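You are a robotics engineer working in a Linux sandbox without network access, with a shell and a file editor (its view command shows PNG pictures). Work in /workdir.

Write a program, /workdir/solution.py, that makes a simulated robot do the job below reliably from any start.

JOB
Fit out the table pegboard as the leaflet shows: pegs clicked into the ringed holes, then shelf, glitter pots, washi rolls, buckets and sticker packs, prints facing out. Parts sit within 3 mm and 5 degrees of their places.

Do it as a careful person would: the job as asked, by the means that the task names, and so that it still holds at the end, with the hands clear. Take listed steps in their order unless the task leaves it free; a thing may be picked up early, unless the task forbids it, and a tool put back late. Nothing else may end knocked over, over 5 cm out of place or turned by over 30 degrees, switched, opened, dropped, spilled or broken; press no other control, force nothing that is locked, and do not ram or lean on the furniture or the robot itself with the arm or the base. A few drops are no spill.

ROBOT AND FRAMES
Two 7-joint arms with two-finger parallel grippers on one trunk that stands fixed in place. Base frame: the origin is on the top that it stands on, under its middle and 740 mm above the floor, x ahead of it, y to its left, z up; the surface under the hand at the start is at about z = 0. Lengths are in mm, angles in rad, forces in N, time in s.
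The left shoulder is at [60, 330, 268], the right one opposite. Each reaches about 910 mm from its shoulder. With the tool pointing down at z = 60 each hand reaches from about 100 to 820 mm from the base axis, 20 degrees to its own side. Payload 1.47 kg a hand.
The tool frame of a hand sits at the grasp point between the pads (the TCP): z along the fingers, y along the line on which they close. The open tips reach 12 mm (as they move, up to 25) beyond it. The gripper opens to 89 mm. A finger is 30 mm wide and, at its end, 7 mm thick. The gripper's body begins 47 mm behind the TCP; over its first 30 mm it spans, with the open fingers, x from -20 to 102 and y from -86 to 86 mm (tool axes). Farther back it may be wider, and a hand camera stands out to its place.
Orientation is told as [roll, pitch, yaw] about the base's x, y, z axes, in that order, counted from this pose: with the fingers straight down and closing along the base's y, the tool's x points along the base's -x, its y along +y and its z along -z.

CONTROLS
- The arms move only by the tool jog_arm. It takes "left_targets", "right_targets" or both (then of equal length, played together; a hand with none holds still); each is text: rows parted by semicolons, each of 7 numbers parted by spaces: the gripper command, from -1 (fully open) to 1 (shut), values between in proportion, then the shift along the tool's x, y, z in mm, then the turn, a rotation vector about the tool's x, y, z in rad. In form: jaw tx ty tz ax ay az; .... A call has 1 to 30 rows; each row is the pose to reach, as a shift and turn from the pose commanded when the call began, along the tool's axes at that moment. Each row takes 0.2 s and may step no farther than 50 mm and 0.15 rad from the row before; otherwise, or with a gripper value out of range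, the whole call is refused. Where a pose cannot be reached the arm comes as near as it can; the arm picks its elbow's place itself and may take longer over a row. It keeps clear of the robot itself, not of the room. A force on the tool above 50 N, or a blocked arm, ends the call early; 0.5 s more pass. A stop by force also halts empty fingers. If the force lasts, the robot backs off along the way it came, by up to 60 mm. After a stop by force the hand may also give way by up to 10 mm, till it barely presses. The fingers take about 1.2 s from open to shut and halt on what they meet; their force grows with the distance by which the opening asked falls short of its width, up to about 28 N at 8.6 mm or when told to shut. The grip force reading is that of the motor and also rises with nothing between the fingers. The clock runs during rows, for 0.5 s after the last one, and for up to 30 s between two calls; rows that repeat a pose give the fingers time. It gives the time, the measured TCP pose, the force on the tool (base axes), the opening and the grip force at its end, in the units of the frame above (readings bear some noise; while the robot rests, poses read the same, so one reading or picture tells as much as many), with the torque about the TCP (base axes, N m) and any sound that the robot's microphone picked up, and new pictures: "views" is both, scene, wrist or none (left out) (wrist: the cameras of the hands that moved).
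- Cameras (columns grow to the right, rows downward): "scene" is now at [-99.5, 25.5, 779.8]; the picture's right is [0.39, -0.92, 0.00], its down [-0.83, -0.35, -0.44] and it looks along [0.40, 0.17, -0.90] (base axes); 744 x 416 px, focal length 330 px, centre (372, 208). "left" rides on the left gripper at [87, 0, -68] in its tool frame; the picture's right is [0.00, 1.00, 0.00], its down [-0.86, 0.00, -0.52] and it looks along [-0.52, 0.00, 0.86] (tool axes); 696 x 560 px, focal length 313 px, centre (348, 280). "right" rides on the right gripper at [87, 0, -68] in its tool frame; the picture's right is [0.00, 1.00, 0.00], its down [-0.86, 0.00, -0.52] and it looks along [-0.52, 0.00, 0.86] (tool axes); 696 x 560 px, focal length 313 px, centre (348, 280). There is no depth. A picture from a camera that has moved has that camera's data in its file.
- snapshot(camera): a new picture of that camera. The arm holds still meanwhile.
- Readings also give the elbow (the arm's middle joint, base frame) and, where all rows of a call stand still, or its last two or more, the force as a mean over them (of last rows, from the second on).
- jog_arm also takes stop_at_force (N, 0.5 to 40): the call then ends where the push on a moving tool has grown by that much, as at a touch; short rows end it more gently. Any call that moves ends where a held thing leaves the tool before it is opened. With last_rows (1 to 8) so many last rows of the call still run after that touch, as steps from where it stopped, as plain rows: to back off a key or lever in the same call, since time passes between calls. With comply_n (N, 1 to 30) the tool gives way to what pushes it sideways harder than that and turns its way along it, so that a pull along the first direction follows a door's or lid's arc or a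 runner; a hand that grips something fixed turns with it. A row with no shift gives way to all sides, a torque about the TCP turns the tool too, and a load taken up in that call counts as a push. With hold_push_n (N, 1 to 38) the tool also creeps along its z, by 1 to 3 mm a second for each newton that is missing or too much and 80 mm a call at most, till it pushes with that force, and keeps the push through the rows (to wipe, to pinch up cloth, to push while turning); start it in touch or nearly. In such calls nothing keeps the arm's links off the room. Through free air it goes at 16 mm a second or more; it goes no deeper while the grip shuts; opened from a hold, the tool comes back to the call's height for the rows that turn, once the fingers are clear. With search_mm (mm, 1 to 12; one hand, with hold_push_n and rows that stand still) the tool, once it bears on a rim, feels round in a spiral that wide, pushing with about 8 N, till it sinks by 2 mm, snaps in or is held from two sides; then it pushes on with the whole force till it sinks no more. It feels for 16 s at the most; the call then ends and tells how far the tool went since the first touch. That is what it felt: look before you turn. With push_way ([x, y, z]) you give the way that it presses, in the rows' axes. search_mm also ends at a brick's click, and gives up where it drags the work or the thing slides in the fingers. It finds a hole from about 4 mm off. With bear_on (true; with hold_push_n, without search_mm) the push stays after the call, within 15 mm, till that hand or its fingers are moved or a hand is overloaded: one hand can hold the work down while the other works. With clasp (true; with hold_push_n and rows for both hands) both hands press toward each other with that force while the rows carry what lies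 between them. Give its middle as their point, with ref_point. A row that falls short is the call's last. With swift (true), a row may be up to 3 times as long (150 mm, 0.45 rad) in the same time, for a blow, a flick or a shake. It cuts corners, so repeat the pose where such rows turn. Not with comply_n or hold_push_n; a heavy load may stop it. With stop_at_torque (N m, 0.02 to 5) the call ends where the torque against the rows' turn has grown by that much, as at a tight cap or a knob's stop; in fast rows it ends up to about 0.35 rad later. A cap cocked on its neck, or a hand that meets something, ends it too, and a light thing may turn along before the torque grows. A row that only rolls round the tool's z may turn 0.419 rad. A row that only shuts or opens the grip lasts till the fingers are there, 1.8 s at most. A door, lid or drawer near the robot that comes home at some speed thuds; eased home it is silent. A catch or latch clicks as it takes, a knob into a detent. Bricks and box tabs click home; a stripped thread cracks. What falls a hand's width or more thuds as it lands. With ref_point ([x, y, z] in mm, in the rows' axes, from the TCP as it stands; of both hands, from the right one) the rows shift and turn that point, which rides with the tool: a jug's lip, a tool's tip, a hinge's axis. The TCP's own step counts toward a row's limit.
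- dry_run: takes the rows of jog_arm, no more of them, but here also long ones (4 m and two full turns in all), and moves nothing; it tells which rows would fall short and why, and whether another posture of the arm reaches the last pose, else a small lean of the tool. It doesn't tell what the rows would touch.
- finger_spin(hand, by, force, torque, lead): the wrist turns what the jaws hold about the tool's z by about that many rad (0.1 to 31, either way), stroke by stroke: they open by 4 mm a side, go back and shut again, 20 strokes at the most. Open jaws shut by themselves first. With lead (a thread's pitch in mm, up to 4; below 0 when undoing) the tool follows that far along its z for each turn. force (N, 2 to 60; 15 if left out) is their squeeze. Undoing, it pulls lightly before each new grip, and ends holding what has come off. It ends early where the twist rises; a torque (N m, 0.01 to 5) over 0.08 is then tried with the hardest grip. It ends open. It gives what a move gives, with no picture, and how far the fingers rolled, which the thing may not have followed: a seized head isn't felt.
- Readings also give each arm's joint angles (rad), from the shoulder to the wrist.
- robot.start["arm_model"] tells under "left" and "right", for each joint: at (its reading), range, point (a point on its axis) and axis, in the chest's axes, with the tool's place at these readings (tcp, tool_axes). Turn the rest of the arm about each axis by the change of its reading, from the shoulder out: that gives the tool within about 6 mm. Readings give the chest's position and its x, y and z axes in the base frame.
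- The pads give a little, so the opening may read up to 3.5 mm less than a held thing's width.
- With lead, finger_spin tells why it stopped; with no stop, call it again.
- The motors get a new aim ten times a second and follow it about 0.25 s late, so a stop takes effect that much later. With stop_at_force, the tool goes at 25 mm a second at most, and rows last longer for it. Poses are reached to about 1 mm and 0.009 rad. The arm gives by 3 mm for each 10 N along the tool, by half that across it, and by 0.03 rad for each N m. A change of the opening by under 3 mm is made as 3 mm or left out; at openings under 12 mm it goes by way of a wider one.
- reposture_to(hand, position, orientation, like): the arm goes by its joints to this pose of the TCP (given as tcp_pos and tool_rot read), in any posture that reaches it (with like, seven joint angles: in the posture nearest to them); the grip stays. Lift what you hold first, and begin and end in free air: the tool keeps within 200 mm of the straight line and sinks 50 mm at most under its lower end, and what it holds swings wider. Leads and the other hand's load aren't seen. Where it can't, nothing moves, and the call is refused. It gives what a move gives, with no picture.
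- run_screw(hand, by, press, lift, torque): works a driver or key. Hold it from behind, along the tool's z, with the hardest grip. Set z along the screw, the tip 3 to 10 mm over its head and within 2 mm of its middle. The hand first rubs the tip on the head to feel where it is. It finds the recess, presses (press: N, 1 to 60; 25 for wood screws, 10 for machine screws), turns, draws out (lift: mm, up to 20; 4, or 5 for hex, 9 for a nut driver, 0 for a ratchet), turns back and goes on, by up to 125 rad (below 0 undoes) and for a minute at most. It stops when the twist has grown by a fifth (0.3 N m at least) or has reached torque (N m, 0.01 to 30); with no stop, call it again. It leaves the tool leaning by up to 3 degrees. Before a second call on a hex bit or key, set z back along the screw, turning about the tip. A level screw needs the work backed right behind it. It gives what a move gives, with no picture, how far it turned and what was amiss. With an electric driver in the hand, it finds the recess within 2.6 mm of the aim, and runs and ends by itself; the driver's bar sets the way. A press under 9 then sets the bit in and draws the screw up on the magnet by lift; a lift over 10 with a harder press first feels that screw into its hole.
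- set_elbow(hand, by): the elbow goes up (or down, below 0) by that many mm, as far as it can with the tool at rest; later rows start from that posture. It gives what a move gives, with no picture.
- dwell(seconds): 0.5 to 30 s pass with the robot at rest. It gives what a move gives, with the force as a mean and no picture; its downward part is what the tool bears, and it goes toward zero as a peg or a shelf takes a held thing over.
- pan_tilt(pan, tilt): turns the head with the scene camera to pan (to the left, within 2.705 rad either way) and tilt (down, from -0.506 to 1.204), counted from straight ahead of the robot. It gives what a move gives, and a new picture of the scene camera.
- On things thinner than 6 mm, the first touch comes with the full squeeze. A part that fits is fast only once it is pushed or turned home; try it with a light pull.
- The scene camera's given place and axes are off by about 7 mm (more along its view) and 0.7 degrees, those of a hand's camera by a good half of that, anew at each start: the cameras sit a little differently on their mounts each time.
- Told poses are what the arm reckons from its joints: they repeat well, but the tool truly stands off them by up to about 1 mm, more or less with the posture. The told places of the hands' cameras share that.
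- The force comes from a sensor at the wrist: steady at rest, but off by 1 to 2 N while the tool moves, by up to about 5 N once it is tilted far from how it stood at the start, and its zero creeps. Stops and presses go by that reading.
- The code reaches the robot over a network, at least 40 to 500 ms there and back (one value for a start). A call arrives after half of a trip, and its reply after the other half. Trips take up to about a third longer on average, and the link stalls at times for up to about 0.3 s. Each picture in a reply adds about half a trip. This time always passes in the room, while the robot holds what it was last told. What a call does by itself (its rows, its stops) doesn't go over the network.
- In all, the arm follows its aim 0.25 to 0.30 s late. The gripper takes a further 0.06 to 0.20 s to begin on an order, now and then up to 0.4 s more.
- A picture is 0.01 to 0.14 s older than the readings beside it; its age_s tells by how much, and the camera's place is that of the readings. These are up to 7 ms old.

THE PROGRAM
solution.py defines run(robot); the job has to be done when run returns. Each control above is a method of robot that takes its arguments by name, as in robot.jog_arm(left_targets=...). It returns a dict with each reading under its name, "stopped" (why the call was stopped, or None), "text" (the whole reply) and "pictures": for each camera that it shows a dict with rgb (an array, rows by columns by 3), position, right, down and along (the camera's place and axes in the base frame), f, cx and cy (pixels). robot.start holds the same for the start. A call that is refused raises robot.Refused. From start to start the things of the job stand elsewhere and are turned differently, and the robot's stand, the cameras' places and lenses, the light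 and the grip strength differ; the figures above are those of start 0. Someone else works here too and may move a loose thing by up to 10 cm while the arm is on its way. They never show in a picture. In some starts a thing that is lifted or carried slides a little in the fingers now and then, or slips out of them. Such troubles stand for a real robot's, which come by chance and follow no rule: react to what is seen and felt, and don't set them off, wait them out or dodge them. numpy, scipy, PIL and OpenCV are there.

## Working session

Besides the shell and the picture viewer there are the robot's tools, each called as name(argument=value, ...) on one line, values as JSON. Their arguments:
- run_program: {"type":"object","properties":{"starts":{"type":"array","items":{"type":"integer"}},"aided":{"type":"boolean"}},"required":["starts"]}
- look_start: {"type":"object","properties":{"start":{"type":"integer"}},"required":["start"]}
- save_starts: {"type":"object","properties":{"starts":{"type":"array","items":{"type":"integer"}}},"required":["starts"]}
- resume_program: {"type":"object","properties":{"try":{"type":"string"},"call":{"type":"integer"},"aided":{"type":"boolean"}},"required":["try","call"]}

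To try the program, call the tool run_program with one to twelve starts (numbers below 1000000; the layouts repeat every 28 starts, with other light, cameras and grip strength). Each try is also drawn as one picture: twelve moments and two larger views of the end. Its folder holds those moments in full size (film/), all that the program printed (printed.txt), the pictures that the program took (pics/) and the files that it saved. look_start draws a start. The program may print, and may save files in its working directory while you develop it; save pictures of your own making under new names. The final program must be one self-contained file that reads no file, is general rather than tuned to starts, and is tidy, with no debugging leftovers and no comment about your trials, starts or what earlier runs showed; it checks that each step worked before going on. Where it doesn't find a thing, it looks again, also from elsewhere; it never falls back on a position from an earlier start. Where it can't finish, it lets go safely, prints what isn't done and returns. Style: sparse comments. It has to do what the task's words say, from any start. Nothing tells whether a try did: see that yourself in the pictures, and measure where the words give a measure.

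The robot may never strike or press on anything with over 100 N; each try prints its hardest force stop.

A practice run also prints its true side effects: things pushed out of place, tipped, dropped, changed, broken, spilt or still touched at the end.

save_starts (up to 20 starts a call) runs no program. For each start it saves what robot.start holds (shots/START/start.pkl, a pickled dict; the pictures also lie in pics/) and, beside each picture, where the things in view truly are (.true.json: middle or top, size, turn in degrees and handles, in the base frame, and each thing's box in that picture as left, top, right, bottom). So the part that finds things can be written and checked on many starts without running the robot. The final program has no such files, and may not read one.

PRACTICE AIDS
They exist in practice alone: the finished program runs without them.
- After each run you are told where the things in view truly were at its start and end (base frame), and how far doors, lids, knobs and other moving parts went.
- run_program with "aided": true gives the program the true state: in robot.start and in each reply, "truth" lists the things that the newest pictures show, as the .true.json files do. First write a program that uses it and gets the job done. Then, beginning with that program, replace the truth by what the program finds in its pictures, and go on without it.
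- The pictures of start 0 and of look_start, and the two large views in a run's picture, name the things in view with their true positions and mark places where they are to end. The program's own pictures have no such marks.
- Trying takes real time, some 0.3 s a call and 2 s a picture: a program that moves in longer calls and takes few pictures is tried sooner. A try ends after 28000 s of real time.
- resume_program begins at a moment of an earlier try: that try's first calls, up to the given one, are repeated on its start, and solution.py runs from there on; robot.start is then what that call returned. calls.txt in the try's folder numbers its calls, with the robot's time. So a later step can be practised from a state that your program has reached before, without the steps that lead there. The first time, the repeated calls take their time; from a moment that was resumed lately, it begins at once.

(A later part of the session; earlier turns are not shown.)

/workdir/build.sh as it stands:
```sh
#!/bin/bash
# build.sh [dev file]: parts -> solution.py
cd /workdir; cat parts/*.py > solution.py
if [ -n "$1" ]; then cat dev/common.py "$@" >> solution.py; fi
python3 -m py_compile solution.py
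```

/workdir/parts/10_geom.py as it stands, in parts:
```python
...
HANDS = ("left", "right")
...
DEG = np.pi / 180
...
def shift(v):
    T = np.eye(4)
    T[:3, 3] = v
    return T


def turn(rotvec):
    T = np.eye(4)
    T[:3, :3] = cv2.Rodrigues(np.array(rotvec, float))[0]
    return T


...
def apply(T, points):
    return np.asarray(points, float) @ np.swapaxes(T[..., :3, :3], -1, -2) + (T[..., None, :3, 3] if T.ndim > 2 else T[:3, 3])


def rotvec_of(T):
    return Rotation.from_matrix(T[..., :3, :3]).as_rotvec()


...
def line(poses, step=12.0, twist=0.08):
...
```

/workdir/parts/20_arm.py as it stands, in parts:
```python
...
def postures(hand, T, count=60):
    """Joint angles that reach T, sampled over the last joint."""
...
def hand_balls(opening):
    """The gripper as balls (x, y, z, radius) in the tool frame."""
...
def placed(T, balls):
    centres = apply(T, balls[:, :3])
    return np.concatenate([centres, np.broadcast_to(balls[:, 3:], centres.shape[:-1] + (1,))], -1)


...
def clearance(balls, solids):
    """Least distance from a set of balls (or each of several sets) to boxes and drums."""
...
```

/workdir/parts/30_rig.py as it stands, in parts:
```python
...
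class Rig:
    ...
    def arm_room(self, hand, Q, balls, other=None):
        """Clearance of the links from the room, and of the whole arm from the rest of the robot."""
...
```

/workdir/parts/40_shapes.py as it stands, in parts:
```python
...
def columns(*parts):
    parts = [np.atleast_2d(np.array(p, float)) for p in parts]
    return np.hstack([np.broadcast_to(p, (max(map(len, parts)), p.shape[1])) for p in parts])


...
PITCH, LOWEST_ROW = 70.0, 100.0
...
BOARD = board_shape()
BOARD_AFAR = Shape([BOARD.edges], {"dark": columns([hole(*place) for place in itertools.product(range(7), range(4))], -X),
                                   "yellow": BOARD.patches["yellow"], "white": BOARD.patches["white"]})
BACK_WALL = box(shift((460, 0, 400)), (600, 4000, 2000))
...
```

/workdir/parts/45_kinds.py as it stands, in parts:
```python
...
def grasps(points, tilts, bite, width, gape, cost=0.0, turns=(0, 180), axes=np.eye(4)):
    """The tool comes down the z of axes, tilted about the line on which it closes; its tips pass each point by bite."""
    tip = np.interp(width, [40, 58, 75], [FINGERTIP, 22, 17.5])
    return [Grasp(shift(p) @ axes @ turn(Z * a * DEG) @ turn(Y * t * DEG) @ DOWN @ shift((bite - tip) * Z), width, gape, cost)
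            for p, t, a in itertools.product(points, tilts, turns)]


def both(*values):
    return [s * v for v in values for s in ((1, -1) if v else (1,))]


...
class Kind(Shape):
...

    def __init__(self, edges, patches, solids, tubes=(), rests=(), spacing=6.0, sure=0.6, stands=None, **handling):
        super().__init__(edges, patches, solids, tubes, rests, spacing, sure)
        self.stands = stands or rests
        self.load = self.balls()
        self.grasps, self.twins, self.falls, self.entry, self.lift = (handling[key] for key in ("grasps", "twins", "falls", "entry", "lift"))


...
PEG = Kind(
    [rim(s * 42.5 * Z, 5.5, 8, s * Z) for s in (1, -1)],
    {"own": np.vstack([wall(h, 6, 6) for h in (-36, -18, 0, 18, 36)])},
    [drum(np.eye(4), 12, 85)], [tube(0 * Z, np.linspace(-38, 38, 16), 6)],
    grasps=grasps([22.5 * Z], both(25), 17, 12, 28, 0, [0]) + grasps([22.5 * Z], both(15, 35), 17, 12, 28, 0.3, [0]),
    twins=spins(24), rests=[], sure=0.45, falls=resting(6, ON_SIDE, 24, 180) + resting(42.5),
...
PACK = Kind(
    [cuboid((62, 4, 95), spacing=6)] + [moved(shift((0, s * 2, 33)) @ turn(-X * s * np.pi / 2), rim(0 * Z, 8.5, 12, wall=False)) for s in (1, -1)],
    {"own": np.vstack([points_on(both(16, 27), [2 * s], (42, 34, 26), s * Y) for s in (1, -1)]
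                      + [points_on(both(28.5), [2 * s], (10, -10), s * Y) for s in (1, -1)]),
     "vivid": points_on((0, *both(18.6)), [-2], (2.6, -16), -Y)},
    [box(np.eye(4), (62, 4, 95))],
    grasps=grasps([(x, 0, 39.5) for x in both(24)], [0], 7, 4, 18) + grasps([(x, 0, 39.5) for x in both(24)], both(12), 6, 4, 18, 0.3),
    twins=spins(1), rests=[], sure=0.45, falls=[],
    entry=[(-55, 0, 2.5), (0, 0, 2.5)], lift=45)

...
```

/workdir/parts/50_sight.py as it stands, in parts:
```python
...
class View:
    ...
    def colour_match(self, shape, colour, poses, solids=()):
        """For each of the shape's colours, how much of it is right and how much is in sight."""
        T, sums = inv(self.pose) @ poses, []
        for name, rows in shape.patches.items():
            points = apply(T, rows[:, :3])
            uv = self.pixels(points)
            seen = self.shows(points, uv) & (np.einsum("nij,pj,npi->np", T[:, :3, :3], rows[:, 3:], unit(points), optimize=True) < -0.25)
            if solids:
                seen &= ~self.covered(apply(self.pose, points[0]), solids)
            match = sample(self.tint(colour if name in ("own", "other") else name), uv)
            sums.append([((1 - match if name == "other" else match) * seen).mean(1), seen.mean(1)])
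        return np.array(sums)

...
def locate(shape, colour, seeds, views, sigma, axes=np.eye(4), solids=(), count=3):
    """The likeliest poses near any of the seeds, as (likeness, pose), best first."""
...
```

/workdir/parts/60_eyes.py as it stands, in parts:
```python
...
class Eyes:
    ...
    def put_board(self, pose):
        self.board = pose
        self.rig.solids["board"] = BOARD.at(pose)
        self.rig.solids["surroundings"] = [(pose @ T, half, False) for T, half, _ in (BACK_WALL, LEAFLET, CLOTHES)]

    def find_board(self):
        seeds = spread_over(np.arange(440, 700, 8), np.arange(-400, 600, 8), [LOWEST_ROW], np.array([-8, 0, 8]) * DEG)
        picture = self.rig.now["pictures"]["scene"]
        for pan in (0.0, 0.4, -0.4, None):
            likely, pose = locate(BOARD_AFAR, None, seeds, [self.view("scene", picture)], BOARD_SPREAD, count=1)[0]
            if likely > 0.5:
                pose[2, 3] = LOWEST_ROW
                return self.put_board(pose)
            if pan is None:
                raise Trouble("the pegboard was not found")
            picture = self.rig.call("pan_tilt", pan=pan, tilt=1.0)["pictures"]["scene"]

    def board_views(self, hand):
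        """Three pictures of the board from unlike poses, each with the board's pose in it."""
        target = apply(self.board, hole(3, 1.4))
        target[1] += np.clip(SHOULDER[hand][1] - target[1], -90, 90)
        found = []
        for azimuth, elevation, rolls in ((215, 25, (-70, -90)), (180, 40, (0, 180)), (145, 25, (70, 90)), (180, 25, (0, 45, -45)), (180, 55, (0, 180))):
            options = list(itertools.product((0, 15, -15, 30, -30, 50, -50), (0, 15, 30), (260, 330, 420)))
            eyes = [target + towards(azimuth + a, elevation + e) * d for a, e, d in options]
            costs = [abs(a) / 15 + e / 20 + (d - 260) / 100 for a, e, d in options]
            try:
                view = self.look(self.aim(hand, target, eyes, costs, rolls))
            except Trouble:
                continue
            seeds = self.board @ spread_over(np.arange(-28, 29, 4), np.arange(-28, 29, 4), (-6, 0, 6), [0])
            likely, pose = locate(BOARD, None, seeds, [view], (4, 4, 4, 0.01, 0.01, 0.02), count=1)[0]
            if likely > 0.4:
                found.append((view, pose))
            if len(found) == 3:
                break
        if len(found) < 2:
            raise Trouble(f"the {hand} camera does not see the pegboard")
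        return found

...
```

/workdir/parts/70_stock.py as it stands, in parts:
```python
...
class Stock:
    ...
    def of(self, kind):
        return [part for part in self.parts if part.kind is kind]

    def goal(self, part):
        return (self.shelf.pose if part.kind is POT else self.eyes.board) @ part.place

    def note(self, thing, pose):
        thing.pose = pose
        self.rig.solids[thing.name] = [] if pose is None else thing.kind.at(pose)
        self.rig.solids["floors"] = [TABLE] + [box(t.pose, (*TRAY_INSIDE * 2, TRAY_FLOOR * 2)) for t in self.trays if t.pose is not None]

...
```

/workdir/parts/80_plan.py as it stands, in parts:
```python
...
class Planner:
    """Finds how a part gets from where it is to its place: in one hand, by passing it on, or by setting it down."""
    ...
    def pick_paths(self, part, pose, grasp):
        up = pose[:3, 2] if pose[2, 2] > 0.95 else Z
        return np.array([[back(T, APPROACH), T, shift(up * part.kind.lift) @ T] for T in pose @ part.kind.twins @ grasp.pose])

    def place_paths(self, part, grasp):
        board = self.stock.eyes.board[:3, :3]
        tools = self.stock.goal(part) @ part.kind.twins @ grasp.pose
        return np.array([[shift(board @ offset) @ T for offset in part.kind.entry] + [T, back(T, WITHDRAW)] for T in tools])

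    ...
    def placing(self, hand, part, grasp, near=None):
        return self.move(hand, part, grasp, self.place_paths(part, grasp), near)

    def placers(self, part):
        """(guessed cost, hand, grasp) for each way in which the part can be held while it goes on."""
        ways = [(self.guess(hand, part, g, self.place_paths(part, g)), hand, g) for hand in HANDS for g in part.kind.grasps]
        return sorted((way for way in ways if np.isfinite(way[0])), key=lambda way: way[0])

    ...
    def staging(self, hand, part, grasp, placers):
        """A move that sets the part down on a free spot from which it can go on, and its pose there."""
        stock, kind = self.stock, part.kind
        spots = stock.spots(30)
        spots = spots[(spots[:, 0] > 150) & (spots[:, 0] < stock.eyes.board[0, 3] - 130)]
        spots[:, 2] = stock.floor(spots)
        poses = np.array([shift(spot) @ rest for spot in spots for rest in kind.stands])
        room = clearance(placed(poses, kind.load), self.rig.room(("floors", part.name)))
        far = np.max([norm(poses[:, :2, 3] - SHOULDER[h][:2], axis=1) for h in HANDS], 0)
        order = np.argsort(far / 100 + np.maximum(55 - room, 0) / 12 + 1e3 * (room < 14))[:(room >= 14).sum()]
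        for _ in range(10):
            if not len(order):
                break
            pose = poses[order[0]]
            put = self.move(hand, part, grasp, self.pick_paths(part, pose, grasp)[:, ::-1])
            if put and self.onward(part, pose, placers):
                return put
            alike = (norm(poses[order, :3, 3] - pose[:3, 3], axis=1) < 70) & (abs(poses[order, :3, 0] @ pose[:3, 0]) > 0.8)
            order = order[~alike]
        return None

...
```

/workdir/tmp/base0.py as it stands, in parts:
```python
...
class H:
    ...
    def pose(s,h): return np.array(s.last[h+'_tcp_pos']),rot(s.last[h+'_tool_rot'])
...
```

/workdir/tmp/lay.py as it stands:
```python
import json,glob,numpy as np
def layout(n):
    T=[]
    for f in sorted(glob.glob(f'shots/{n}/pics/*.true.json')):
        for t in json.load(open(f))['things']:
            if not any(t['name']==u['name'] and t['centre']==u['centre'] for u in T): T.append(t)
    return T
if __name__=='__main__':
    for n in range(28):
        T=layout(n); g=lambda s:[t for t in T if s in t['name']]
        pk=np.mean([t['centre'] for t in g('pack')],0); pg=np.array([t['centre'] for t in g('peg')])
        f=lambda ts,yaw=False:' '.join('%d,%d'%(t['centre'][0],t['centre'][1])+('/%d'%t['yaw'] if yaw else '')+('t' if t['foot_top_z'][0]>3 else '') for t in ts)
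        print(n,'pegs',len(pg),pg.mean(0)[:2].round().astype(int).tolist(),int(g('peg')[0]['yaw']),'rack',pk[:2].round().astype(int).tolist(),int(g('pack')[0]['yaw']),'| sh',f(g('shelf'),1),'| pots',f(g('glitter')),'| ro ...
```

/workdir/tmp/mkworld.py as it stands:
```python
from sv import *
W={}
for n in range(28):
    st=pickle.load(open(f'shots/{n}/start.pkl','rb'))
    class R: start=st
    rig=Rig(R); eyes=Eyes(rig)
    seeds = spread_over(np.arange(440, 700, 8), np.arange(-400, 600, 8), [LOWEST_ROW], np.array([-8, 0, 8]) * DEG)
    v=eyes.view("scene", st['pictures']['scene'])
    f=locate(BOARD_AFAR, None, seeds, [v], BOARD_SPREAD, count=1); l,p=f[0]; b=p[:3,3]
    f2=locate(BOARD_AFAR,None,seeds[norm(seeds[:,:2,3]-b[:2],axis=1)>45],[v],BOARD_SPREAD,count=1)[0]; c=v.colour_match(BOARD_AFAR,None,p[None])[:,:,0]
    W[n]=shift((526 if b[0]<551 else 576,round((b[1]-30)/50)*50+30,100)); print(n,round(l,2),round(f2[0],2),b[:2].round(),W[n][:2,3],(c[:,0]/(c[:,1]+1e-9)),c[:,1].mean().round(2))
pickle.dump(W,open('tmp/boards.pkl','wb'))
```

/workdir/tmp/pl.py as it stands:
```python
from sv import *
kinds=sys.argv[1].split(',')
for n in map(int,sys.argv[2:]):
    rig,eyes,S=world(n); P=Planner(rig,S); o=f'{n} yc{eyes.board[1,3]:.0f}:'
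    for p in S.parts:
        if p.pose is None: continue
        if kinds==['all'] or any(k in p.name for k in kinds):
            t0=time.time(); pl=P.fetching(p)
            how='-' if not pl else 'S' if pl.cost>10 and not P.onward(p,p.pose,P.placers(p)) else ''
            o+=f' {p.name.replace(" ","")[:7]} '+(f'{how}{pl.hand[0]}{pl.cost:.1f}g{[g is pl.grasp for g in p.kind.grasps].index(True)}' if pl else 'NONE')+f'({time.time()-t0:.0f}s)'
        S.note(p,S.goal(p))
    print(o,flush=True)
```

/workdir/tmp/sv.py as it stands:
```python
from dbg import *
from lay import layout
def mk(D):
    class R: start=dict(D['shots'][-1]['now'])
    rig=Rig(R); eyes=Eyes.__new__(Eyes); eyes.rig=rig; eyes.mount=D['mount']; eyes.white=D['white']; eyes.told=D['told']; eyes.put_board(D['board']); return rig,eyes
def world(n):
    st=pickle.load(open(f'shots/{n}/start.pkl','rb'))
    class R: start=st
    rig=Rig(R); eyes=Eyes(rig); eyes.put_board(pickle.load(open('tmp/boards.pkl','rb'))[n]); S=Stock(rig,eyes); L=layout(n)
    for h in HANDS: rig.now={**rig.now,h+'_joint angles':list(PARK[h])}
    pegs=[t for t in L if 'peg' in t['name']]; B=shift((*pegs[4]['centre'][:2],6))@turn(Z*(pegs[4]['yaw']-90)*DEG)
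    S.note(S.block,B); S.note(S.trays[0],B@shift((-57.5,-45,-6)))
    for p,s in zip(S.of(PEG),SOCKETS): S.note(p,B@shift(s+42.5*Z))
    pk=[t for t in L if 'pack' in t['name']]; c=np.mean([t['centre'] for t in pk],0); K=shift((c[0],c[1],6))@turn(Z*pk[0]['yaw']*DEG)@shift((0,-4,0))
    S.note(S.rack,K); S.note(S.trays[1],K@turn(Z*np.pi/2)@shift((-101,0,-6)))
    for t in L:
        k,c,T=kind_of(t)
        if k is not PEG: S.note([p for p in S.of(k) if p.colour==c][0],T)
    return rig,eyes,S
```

```bash
cd /workdir && python3 - <<'E'
s=open('parts/40_shapes.py').read()
s=s.replace('''"yellow": BOARD.patches["yellow"], "white": BOARD.patches["white"]})''','''"yellow": BOARD.patches["yellow"], "white": BOARD.patches["white"],
                                   **{f"{name} end {s}": columns([(0, s * y, z) for y in ys for z in (55, 85, 195, 225)], -X)
                                      for name, ys in (("yellow", (190, 230)), ("other", (256,))) for s in (1, -1)}})''')
open('parts/40_shapes.py','w').write(s)
s=open('parts/50_sight.py').read()
s=s.replace('''        for name, rows in shape.patches.items():
            points = apply(T''','''        for label, rows in shape.patches.items():
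            name, points = label.split()[0], apply(T''')
open('parts/50_sight.py','w').write(s)
s=open('parts/60_eyes.py').read()
s=s.replace('locate(BOARD_AFAR, None,','locate(BOARD_AFAR, "yellow",').replace("if likely > 0.5:","if likely > 0.4:")
s=s.replace("np.arange(-28, 29, 4), np.arange(-28, 29, 4), (-6, 0, 6), [0])","np.arange(-28, 29, 4), np.arange(-168, 169, 4), (-5, 0, 5), [0])")
s=s.replace('''                found.append((view, pose))
''','''                found.append((view, pose))
                self.put_board(shift((*pose[:2, 3], LOWEST_ROW)) @ turn(Z * rotvec_of(pose)[2]))
''')
open('parts/60_eyes.py','w').write(s)
E
./build.sh; sed -i 's/BOARD_AFAR, None/BOARD_AFAR,"yellow"/; s/BOARD_AFAR,None/BOARD_AFAR,"yellow"/g' tmp/mkworld.py; python3 tmp/mkworld.py
```

```text
0 0.69 0.36 [572. 119.] [576. 130.] [1.   0.91 0.96 1.   1.   1.   1.  ] 0.79
1 0.57 0.32 [585. 130.] [576. 130.] [0.92 1.   1.   1.   1.   1.   1.  ] 0.84
2 0.54 0.37 [573. -72.] [576. -70.] [0.95 0.96 1.   1.   1.   1.   1.  ] 0.86
3 0.54 0.33 [569. 129.] [576. 130.] [1.   0.94 0.76 1.   0.84 1.   0.76] 0.84
4 0.66 0.44 [ 593. -164.] [ 576. -170.] [0.98 1.   1.   1.   1.   1.   1.  ] 0.92
5 0.67 0.39 [586. 122.] [576. 130.] [1. 1. 1. 1. 1. 1. 1.] 0.92
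6 0.63 0.33 [574. -60.] [576. -70.] [0.97 0.98 0.98 1.   1.   1.   1.  ] 0.83
7 0.69 0.39 [ 511. -116.] [ 526. -120.] [1.   0.96 1.   1.   0.8  1.   1.  ] 0.84
8 0.53 0.4 [576. 230.] [576. 230.] [1. 1. 1. 1. 1. 1. 0.] 0.59
9 0.49 0.31 [574. 328.] [576. 330.] [0.9  0.97 0.98 0.83 1.   1.   1.  ] 0.7
10 0.64 0.51 [582. 236.] [576. 230.] [1.   1.   0.97 1.   0.73 1.   1.  ] 0.59
11 0.64 0.34 [576. 230.] [576. 230.] [0.98 1.   0.97 1.   1.   1.   1.  ] 0.81
12 0.63 0.31 [582. 127.] [576. 130.] [1.   1.   0.89 1.   1.   1.   1.  ] 0.92
13 0.54 0.3 [584. 225.] [576. 230.] [0.92 1.   1.   1.   1.   1.   1.  ] 0.76
14 0.65 0.42 [575.  87.] [576.  80.] [1.   0.96 0.99 1.   1.   1.   1.  ] 0.9
15 0.55 0.29 [574. 222.] [576. 230.] [0.98 1.   1.   1.   1.   1.   1.  ] 0.84
16 0.65 0.33 [574. 127.] [576. 130.] [1.   0.92 0.98 1.   1.   1.   1.  ] 0.84
17 0.51 0.24 [567. 338.] [576. 330.] [0.75 0.98 1.   1.   1.   1.   1.  ] 0.79
18 0.57 0.38 [ 515. -127.] [ 526. -120.] [0.93 0.98 0.99 1.   0.8  0.64 1.  ] 0.85
19 0.55 0.46 [509. 382.] [526. 380.] [0.97 1.   0.98 0.67 1.   0.   1.  ] 0.74
20 0.56 0.33 [ 574. -167.] [ 576. -170.] [0.98 0.99 1.   1.   1.   0.99 1.  ] 0.9
21 0.59 0.4 [566.  36.] [576.  30.] [0.91 0.95 0.97 1.   1.   1.   1.  ] 0.78
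22 0.64 0.31 [521. 385.] [526. 380.] [0.99 1.   1.   1.   1.   1.   1.  ] 1.0
23 0.61 0.28 [577. 341.] [576. 330.] [0.97 1.   1.   1.   1.   1.   1.  ] 1.0
24 0.55 0.32 [520. 386.] [526. 380.] [0.98 1.   1.   1.   1.   1.   1.  ] 0.79
25 0.54 0.31 [520. 127.] [526. 130.] [0.93 0.99 1.   1.   0.99 1.   1.  ] 1.0
26 0.56 0.33 [573.  33.] [576.  30.] [1. 1. 1. 1. 1. 1. 1.] 0.82
27 0.58 0.25 [574. -66.] [576. -70.] [0.95 1.   0.99 1.   1.   1.   1.  ] 0.82
```

```bash
cd /workdir && python3 tmp/pl.py all 0 4 > tmp/o1 2>&1 & cd /workdir; python3 tmp/pl.py all 19 21 > tmp/o2 2>&1; wait; cat tmp/o1 tmp/o2
```

```text
Traceback (most recent call last):
  File "/workdir/tmp/pl.py", line 8, in <module>
    t0=time.time(); pl=P.fetching(p)
                       ~~~~~~~~~~^^^
  File "/workdir/solution.py", line 1460, in fetching
    if pick and self.staging(hand, part, grasp, placers):
                ~~~~~~~~~~~~^^^^^^^^^^^^^^^^^^^^^^^^^^^^
  File "/workdir/solution.py", line 1438, in staging
    room = clearance(placed(poses, kind.load), self.rig.room(("floors", part.name)))
                     ~~~~~~^^^^^^^^^^^^^^^^^^
  File "/workdir/solution.py", line 221, in placed
    centres = apply(T, balls[:, :3])
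  File "/workdir/solution.py", line 65, in apply
    return np.asarray(points, float) @ np.swapaxes(T[..., :3, :3], -1, -2) + (T[..., None, :3, 3] if T.ndim > 2 else T[:3, 3])
                                                   ~^^^^^^^^^^^^^
IndexError: too many indices for array: array is 1-dimensional, but 2 were indexed
Traceback (most recent call last):
  File "/workdir/tmp/pl.py", line 8, in <module>
    t0=time.time(); pl=P.fetching(p)
                       ~~~~~~~~~~^^^
  File "/workdir/solution.py", line 1460, in fetching
    if pick and self.staging(hand, part, grasp, placers):
                ~~~~~~~~~~~~^^^^^^^^^^^^^^^^^^^^^^^^^^^^
  File "/workdir/solution.py", line 1438, in staging
    room = clearance(placed(poses, kind.load), self.rig.room(("floors", part.name)))
                     ~~~~~~^^^^^^^^^^^^^^^^^^
  File "/workdir/solution.py", line 221, in placed
    centres = apply(T, balls[:, :3])
  File "/workdir/solution.py", line 65, in apply
    return np.asarray(points, float) @ np.swapaxes(T[..., :3, :3], -1, -2) + (T[..., None, :3, 3] if T.ndim > 2 else T[:3, 3])
                                                   ~^^^^^^^^^^^^^
IndexError: too many indices for array: array is 1-dimensional, but 2 were indexed
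```

```bash
cd /workdir && python3 - <<'E'
s=open('parts/80_plan.py').read()
s=s.replace('''        stock, kind = self.stock, part.kind
''','''        stock, kind = self.stock, part.kind
        if not kind.stands or not placers:
            return None
''')
open('parts/80_plan.py','w').write(s)
E
./build.sh; python3 tmp/pl.py all 0 4 > tmp/o1 2>&1 & cd /workdir; python3 tmp/pl.py all 19 21 > tmp/o2 2>&1; wait; cat tmp/o1 tmp/o2
```

```text
0 yc130: peg1 l5.7g4(0s) peg2 l4.1g0(0s) peg3 l2.9g0(0s) peg4 l2.9g0(0s) peg5 l3.2g0(0s) peg6 l4.1g4(1s) peg7 l3.3g0(0s) peg8 l2.0g0(0s) peg9 l2.2g0(0s) shelf l7.5g6(0s) goldpot l3.0g1(0s) pinkpot l3.0g0(0s) bluepot l3.0g1(0s) blackro r10.4g1(1s) pinkrol r5.5g2(0s) tealrol l4.4g1(0s) tealbuc l4.4g9(0s) redbuck l2.6g3(0s) starpac NONE(0s) dotpack NONE(0s)
4 yc-170: peg1 l3.4g0(0s) peg2 l2.8g0(0s) peg3 l3.0g1(0s) peg4 l3.6g0(0s) peg5 r5.0g5(0s) peg6 l2.1g0(0s) peg7 l2.6g0(0s) peg8 l2.9g0(0s) peg9 r3.7g1(0s) shelf r5.7g2(1s) goldpot r4.0g1(0s) pinkpot r3.5g0(0s) bluepot r3.3g0(0s) blackro r6.0g1(1s) pinkrol r8.9g1(0s) tealrol r6.9g1(0s) tealbuc r11.5g30(0s) redbuck l5.4g27(0s) starpac NONE(0s) dotpack NONE(0s)
19 yc380: peg1 l3.9g0(0s) peg2 l3.9g1(0s) peg3 l3.5g0(0s) peg4 l6.4g5(1s) peg5 l3.5g0(0s) peg6 l1.5g0(0s) peg7 l3.8g5(0s) peg8 l4.1g4(0s) peg9 l2.9g4(0s) shelf Sl11.3g6(3s) goldpot l2.7g0(0s) pinkpot l2.4g0(0s) bluepot l2.7g0(0s) blackro l8.0g2(1s) pinkrol l6.6g3(0s) tealrol l11.2g3(1s) tealbuc l7.7g27(0s) redbuck l8.6g0(0s) starpac NONE(0s) dotpack NONE(0s)
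21 yc30: peg1 l3.8g4(0s) peg2 l3.1g0(0s) peg3 l2.0g0(0s) peg4 l2.8g0(0s) peg5 l3.3g0(0s) peg6 l3.7g0(0s) peg7 l2.1g0(0s) peg8 l2.4g0(0s) peg9 l2.2g0(0s) shelf NONE(1s) goldpot l4.4g3(0s) pinkpot l3.9g0(0s) bluepot l3.3g0(0s) blackro l6.4g2(0s) pinkrol l4.9g1(0s) tealrol l3.5g0(0s) tealbuc l4.1g3(0s) redbuck r7.0g21(0s) starpac NONE(0s) dotpack NONE(0s)
```

```bash
cd /workdir && cat > tmp/t.py <<'E'
from sv import *
rig,eyes,S=world(21); P=Planner(rig,S)
for p in S.of(PEG): S.note(p,S.goal(p))
p=S.shelf
for g in p.kind.grasps[:20:2]:
    pp=P.pick_paths(p,p.pose,g)[:1]
    b=placed(pp[0,1],hand_balls(g.gape))
    print(g.pose[:3,3],[(k,round(float(clearance(b,v)),1)) for k,v in rig.solids.items() if k!='shelf' and clearance(b,v)<4])
print(len(P.placers(p)))
p=S.of(PACK)[0]
for w in (4,10,14,18):
  for g in p.kind.grasps[:1]:
    pp=P.place_paths(p,g); hb=hand_balls(w); b=placed(pp[0,2],hb); c=clearance(b[:,None],rig.solids['board'])
    print(w,pp[0,2][:3,3],c.min(),hb[c.argmin()])
E
python3 tmp/t.py
```

```text
[42.    0.   22.17] []
[47.61  0.   21.28] []
[36.39  0.   21.28] []
[52.16  0.   19.06] [('tray 1', 1.0)]
[31.84  0.   19.06] [('tray 1', 1.0)]
[-42.     0.    22.17] []
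[-36.39   0.    21.28] []
[-47.61   0.    21.28] []
[-31.84   0.    19.06] [('tray 1', 1.5)]
[-52.16   0.    19.06] [('tray 1', 2.2)]
56
4 [548. -64. 332.] -2.7463052243521737 [ -6.   -22.84 -29.07   9.  ]
10 [548. -64. 332.] -3.4028324016947993 [ -6.   -25.74 -29.55   9.  ]
14 [548. -64. 332.] -3.136363636411545 [ -6.   -27.68 -29.86   9.  ]
18 [548. -64. 332.] -2.8181818182300162 [ -6.   -29.61 -30.18   9.  ]
```

```bash
cd /workdir && python3 - <<'E'
s=open('parts/45_kinds.py').read()
s=s.replace("stands=None, **handling):","stands=None, lean=np.eye(4), **handling):").replace("        self.stands = stands or rests\n","        self.stands, self.lean = stands or rests, lean\n")
s=s.replace("for x in both(24)]","for x in both(26)]")
s=s.replace("entry=[(-55, 0, 2.5), (0, 0, 2.5)], lift=45","lean=shift(41.5 * Z) @ turn(X * 9 * DEG) @ shift(-41.5 * Z), entry=[(-58, 0, 2.5), (0, 0, 2.5)], lift=45")
open('parts/45_kinds.py','w').write(s)
s=open('parts/80_plan.py').read()
s=s.replace("self.stock.goal(part) @ part.kind.twins @ grasp.pose","self.stock.goal(part) @ part.kind.lean @ part.kind.twins @ grasp.pose")
open('parts/80_plan.py','w').write(s)
E
./build.sh; python3 tmp/pl.py shelf,pack,roll,bucket,pot $(seq 0 13) > tmp/o1 2>&1 & cd /workdir; python3 tmp/pl.py shelf,pack,roll,bucket,pot $(seq 14 27) > tmp/o2 2>&1; wait; cat tmp/o1 tmp/o2 | sed 's/([0-9]s)//g'
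```

```text
0 yc130: shelf l7.5g6 goldpot l3.0g1 pinkpot l3.0g0 bluepot l3.0g1 blackro r10.4g1 pinkrol r5.5g2 tealrol l4.4g1 tealbuc l4.4g9 redbuck l2.6g3 starpac r4.7g1 dotpack NONE
1 yc130: shelf l12.0g4 goldpot l5.6g3 pinkpot l3.0g0 bluepot l3.1g1 blackro NONE pinkrol l5.6g3 tealrol l4.2g1 tealbuc r6.1g24 redbuck l4.9g12 starpac r4.7g1 dotpack NONE
2 yc-70: shelf r6.1g2 goldpot l4.0g3 pinkpot l3.2g0 bluepot l3.1g0 blackro l4.7g2 pinkrol l5.7g3 tealbuc l7.0g9 redbuck l4.2g15 starpac r3.6g0 dotpack NONE
3 yc130: shelf r12.2g5 goldpot l4.3g3 pinkpot l3.9g3 bluepot l3.6g0 blackro l8.8g3 pinkrol NONE tealrol l4.6g1 tealbuc r3.8g15 redbuck r3.6g3 starpac l3.5g2 dotpack NONE
4 yc-170: shelf r5.7g2 goldpot r4.0g1 pinkpot r3.5g0 bluepot r3.3g0 blackro r6.0g1 pinkrol r8.9g1 tealrol r6.9g1 tealbuc r11.5g30 redbuck l5.4g27 starpac r3.1g0 dotpack NONE
5 yc130: shelf l9.9g5 goldpot l3.5g3 pinkpot l4.4g0 bluepot l3.4g1 blackro l8.3g2 pinkrol l7.1g3 tealrol l4.7g1 tealbuc r3.8g3 redbuck l2.9g3 starpac r4.7g1 dotpack NONE
6 yc-70: shelf r8.9g7 goldpot l3.5g1 pinkpot l3.4g1 bluepot l3.3g0 blackro l4.4g1 pinkrol l3.4g2 tealrol NONE tealbuc r9.6g24 redbuck l4.7g3 starpac r3.7g0 dotpack NONE
7 yc-120: shelf NONE goldpot r3.2g0 pinkpot r3.4g0 bluepot l3.4g0 blackro r6.7g2 pinkrol r10.1g4 tealbuc r9.2g18 redbuck l6.2g27 starpac r3.1g0 dotpack NONE
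8 yc230: shelf l9.1g6 goldpot l4.2g0 pinkpot l3.1g1 bluepot l2.8g0 blackro l5.8g3 pinkrol l6.9g3 tealrol r4.9g2 tealbuc l5.5g6 redbuck l3.9g3 starpac l3.9g2 dotpack NONE
9 yc330: shelf Sl11.1g6 goldpot l2.7g0 pinkpot l2.7g0 bluepot l2.9g1 blackro l3.3g1 pinkrol l7.3g3 tealrol l6.1g3 tealbuc r3.7g3 redbuck l3.8g3 starpac l3.6g2 dotpack NONE
10 yc230: shelf l7.3g13 goldpot l3.3g0 pinkpot l2.7g0 bluepot l3.2g1 blackro l5.9g1 pinkrol l7.8g4 tealrol r5.0g2 tealbuc r4.7g6 redbuck l4.0g3 starpac l3.9g2 dotpack NONE
11 yc230: shelf l9.1g6 goldpot l3.0g1 pinkpot l2.8g2 bluepot l3.1g1 blackro l6.5g3 pinkrol l7.2g3 tealrol r4.7g2 tealbuc r4.8g3 redbuck r3.1g15 starpac l3.9g2 dotpack NONE
12 yc130: shelf NONE goldpot l3.3g3 pinkpot l3.1g0 bluepot l5.3g0 blackro l8.3g3 pinkrol r5.5g2 tealrol l5.0g1 tealbuc r6.6g21 redbuck l4.3g9 starpac r4.7g1 dotpack NONE
13 yc230: shelf l13.7g8 goldpot l3.3g1 pinkpot l3.0g0 bluepot l3.4g1 blackro NONE pinkrol l6.7g3 tealrol r5.0g1 tealbuc l4.9g0 redbuck l3.7g3 starpac l3.9g2 dotpack l3.7g2
14 yc80: shelf NONE goldpot l3.8g3 pinkpot l3.3g0 bluepot l3.6g1 blackro l7.3g4 pinkrol l5.3g1 tealrol r12.1g3 tealbuc r9.2g33 redbuck l3.7g0 starpac r4.0g1 dotpack NONE
15 yc230: shelf l11.7g7 goldpot l4.1g1 pinkpot l2.9g0 bluepot l2.9g1 blackro l5.9g3 pinkrol l6.9g3 tealrol l6.2g3 tealbuc l5.0g0 redbuck r3.5g3 starpac l3.9g2 dotpack NONE
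16 yc130: shelf l7.8g6 goldpot l3.7g3 pinkpot l3.3g0 bluepot l3.5g1 blackro l9.6g3 pinkrol l5.8g3 tealrol l5.8g2 tealbuc l6.0g6 redbuck l3.7g0 starpac r4.3g1 dotpack NONE
17 yc330: shelf Sl11.3g17 goldpot l2.5g0 pinkpot l4.1g2 bluepot l2.7g0 blackro l7.6g2 pinkrol l5.4g3 tealrol l7.0g2 tealbuc r7.1g30 redbuck r3.4g9 starpac l3.6g2 dotpack NONE
18 yc-120: shelf r7.6g1 goldpot r3.2g1 pinkpot l4.0g0 bluepot l3.4g0 blackro l6.7g4 pinkrol r8.0g1 tealbuc r8.0g0 redbuck r7.2g0 starpac r3.1g0 dotpack NONE
19 yc380: shelf Sl11.3g6 goldpot l2.7g0 pinkpot l2.4g0 bluepot l2.7g0 blackro l8.0g2 pinkrol l6.6g3 tealrol l11.2g3 tealbuc l7.7g27 redbuck l8.6g0 starpac l3.9g2 dotpack NONE
20 yc-170: shelf r7.6g1 goldpot r3.5g3 pinkpot l3.2g0 bluepot l3.0g0 blackro r6.0g2 pinkrol r10.2g2 tealrol l6.8g4 tealbuc r9.2g21 redbuck l5.4g27 starpac r3.0g0 dotpack r3.4g0
21 yc30: shelf NONE goldpot l4.4g3 pinkpot l3.9g0 bluepot l3.3g0 blackro l6.4g2 pinkrol l4.9g1 tealrol l3.5g0 tealbuc l4.1g3 redbuck r7.0g21 starpac r3.8g1 dotpack NONE
22 yc380: shelf Sl10.7g6 goldpot l3.0g3 pinkpot l2.5g0 bluepot l2.7g0 blackro l10.2g4 pinkrol l8.1g2 tealrol l6.9g3 tealbuc l8.5g39 redbuck r3.7g3 starpac l3.5g2 dotpack NONE
23 yc330: shelf Sl11.8g16 goldpot l3.3g2 pinkpot l2.6g0 bluepot l2.9g0 blackro l5.4g3 pinkrol l8.8g3 tealrol l7.1g1 tealbuc l6.4g21 redbuck r5.5g21 starpac l3.4g2 dotpack NONE
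24 yc380: shelf Sl10.8g17 goldpot l3.0g0 pinkpot l2.5g0 bluepot l2.7g0 blackro l9.8g2 pinkrol l5.6g4 tealrol l10.3g2 tealbuc l10.5g18 redbuck r4.9g0 starpac l3.5g2 dotpack NONE
25 yc130: shelf l10.1g15 goldpot l5.0g0 pinkpot l3.1g0 bluepot l3.3g0 blackro r5.9g3 pinkrol r5.6g1 tealrol l5.8g2 tealbuc l6.8g12 redbuck l3.9g0 starpac r3.9g1 dotpack NONE
26 yc30: shelf r7.4g3 goldpot l4.1g1 pinkpot l3.9g0 bluepot l3.8g1 blackro l6.6g3 pinkrol l3.9g2 tealrol l3.7g0 tealbuc r13.4g30 redbuck l3.6g15 starpac r3.7g3 dotpack NONE
27 yc-70: shelf r6.2g0 goldpot r3.5g2 pinkpot l3.0g0 bluepot l3.7g1 blackro r11.0g3 pinkrol l3.1g2 tealrol r11.0g1 tealbuc r4.4g3 redbuck l6.7g29 starpac r3.6g0 dotpack NONE
```

```bash
cd /workdir && cat > tmp/t.py <<'E'
from sv import *
rig,eyes,S=world(0); P=Planner(rig,S)
for p in S.parts[:-1]: S.note(p,S.goal(p))
p=S.parts[-1]
for g in p.kind.grasps:
    pp=P.pick_paths(p,p.pose,g)[0]
    b=placed(line(pp),hand_balls(g.gape)).reshape(-1,4)
    o=[(k,round(float(clearance(b,v)),1)) for k,v in rig.solids.items() if k!=p.name and clearance(b,v)<8]
    for h in HANDS:
        Q=postures(h,pp[1]); o.append(round(float(rig.arm_room(h,Q,hand_balls(18)).max())) if len(Q) else None)
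    print(g.pose[:3,3],g.pose[:3,0],o,[P.placing(h,p,g) is not None for h in HANDS])
E
python3 tmp/t.py
```

```text
[26.   0.  57.5] [1. 0. 0.] [('peg 5', 5.9), ('peg 9', -6.2), ('red bucket', 6.1), -9, -9] [False, True]
[26.   0.  57.5] [-1.  0.  0.] [('peg 5', -0.9), ('peg 9', -6.2), ('red bucket', 6.1), -9, -9] [False, True]
[-26.    0.   57.5] [1. 0. 0.] [('peg 5', -1.3), ('peg 9', -13.0), ('red bucket', 3.1), -14, -14] [True, True]
[-26.    0.   57.5] [-1.  0.  0.] [('peg 5', -0.4), ('peg 9', -13.0), ('red bucket', 3.1), -14, -14] [True, True]
[29.95  0.   58.08] [ 0.98  0.   -0.21] [27, 27] [False, False]
[22.05  0.   58.08] [-0.98  0.   -0.21] [('peg 5', -8.3), ('peg 9', -15.3), ('red bucket', 1.0), -16, -16] [False, False]
[22.05  0.   58.08] [0.98 0.   0.21] [('peg 5', -8.3), ('peg 9', -15.3), ('red bucket', 1.0), -16, -16] [False, False]
[29.95 -0.   58.08] [-0.98  0.    0.21] [27, 27] [False, False]
[-22.05   0.    58.08] [ 0.98  0.   -0.21] [('peg 5', -9.3), ('peg 9', -9.8), ('red bucket', 0.8), -12, -12] [False, False]
[-29.95   0.    58.08] [-0.98  0.   -0.21] [18, 18] [False, False]
[-29.95   0.    58.08] [0.98 0.   0.21] [('peg 5', 1.5), 18, 18] [False, False]
[-22.05  -0.    58.08] [-0.98  0.    0.21] [('peg 5', -9.3), ('peg 9', -9.8), ('red bucket', 0.8), -12, -12] [False, False]
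```

```bash
cd /workdir && cat > tmp/t.py <<'E'
from sv import *
rig,eyes,S=world(0); P=Planner(rig,S)
for p in S.parts[:-1]: S.note(p,S.goal(p))
p=S.parts[-1]
for lean in (9,11,13):
  PACK.lean=shift(41.5 * Z) @ turn(X * lean * DEG) @ shift(-41.5 * Z)
  for t,bite in ((0,7),(12,7),(12,5),(22,5),(22,3),(32,2),(32,0)):
    o=[]
    for g in grasps([(27,0,39.5)],[t],bite,4,16):
        pp=P.place_paths(p,g)[0]; b=placed(line(pp),hand_balls(g.gape)).reshape(-1,4)
        o.append([(k,round(float(clearance(b,v)),1)) for k,v in rig.solids.items() if k!=p.name and clearance(b,v)<10])
    print(lean,t,bite,apply(g.pose,[[15,0,25],[-15,0,25]])[:,[0,2]].ravel(),o)
E
python3 tmp/t.py
```

```text
9 0 7 [12.  32.5 42.  32.5] [[('board', 2.3), ('peg 9', 5.5)], [('board', 2.3), ('peg 9', 5.5)]]
9 12 7 [13.78 29.53 43.13 35.77] [[('board', 0.2), ('peg 9', 5.0)], [('board', 0.2), ('peg 9', 5.4)]]
9 12 5 [13.37 31.49 42.71 37.73] [[('board', 2.0), ('peg 9', 5.6)], [('board', 2.0), ('peg 9', 5.4)]]
9 22 5 [14.97 29.24 42.78 40.48] [[('board', -1.2), ('peg 9', 6.4)], [('board', -1.2), ('peg 9', 4.4)]]
9 22 3 [14.22 31.1  42.03 42.34] [[('board', 0.4), ('peg 9', 7.7)], [('board', 0.4), ('peg 9', 4.5)]]
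9 32 2 [15.34 29.86 40.78 45.75] [[('board', 0.2)], [('board', -3.2), ('peg 9', 2.4), ('star pack', 8.0)]]
9 32 0 [14.28 31.55 39.72 47.45] [[('board', 1.9)], [('board', -1.8), ('peg 9', 2.7), ('star pack', 9.6)]]
11 0 7 [12.  32.5 42.  32.5] [[('board', 3.8), ('peg 9', 5.5)], [('board', 3.8), ('peg 9', 5.5)]]
11 12 7 [13.78 29.53 43.13 35.77] [[('board', 1.8), ('peg 9', 4.9)], [('board', 1.8), ('peg 9', 5.4)]]
11 12 5 [13.37 31.49 42.71 37.73] [[('board', 3.5), ('peg 9', 5.5)], [('board', 3.5), ('peg 9', 5.3)]]
11 22 5 [14.97 29.24 42.78 40.48] [[('board', 0.4), ('peg 9', 6.3)], [('board', 0.4), ('peg 9', 4.2)]]
11 22 3 [14.22 31.1  42.03 42.34] [[('board', 2.0), ('peg 9', 7.6)], [('board', 2.0), ('peg 9', 4.4)]]
11 32 2 [15.34 29.86 40.78 45.75] [[('board', 1.4)], [('board', -1.5), ('peg 9', 2.1), ('star pack', 8.0)]]
11 32 0 [14.28 31.55 39.72 47.45] [[('board', 3.1)], [('board', -0.2), ('peg 9', 2.4), ('star pack', 9.5)]]
13 0 7 [12.  32.5 42.  32.5] [[('board', 5.4), ('peg 9', 5.5)], [('board', 5.4), ('peg 9', 5.5)]]
13 12 7 [13.78 29.53 43.13 35.77] [[('board', 3.4), ('peg 9', 4.9)], [('board', 3.4), ('peg 9', 5.4)]]
13 12 5 [13.37 31.49 42.71 37.73] [[('board', 5.1), ('peg 9', 5.5)], [('board', 5.1), ('peg 9', 5.2)]]
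13 22 5 [14.97 29.24 42.78 40.48] [[('board', 2.0), ('peg 9', 6.2)], [('board', 2.0), ('peg 9', 3.9)]]
13 22 3 [14.22 31.1  42.03 42.34] [[('board', 3.6), ('peg 9', 7.4)], [('board', 3.6), ('peg 9', 4.3)]]
13 32 2 [15.34 29.86 40.78 45.75] [[('board', 2.6), ('peg 9', 9.8)], [('board', 0.2), ('peg 9', 1.8), ('star pack', 8.0)]]
13 32 0 [14.28 31.55 39.72 47.45] [[('board', 4.3)], [('board', 1.5), ('peg 9', 2.0), ('star pack', 9.5)]]
```

```bash
cd /workdir && cat build.sh && wc -l parts/*.py dev/*.py tmp/*.py
```

```text
#!/bin/bash
# build.sh [dev file]: parts -> solution.py
cd /workdir; cat parts/*.py > solution.py
if [ -n "$1" ]; then cat dev/common.py "$@" >> solution.py; fi
python3 -m py_compile solution.py
    98 parts/10_geom.py
   163 parts/20_arm.py
   297 parts/30_rig.py
   127 parts/40_shapes.py
   127 parts/45_kinds.py
   233 parts/50_sight.py
   125 parts/60_eyes.py
   153 parts/70_stock.py
   141 parts/80_plan.py
    46 dev/common.py
    37 dev/e1.py
    42 dev/e2.py
    27 dev/e3.py
    23 dev/e4.py
    18 dev/e5.py
    32 dev/e6.py
    51 tmp/ba0.py
    21 tmp/base0.py
    34 tmp/cam.py
    27 tmp/crop.py
    34 tmp/dbg.py
     9 tmp/g.py
    12 tmp/k.py
    39 tmp/kin0.py
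    13 tmp/lay.py
    12 tmp/mkworld.py
    14 tmp/mo.py
    21 tmp/mont.py
    12 tmp/pl.py
    19 tmp/sv.py
    12 tmp/t.py
  2019 total
```

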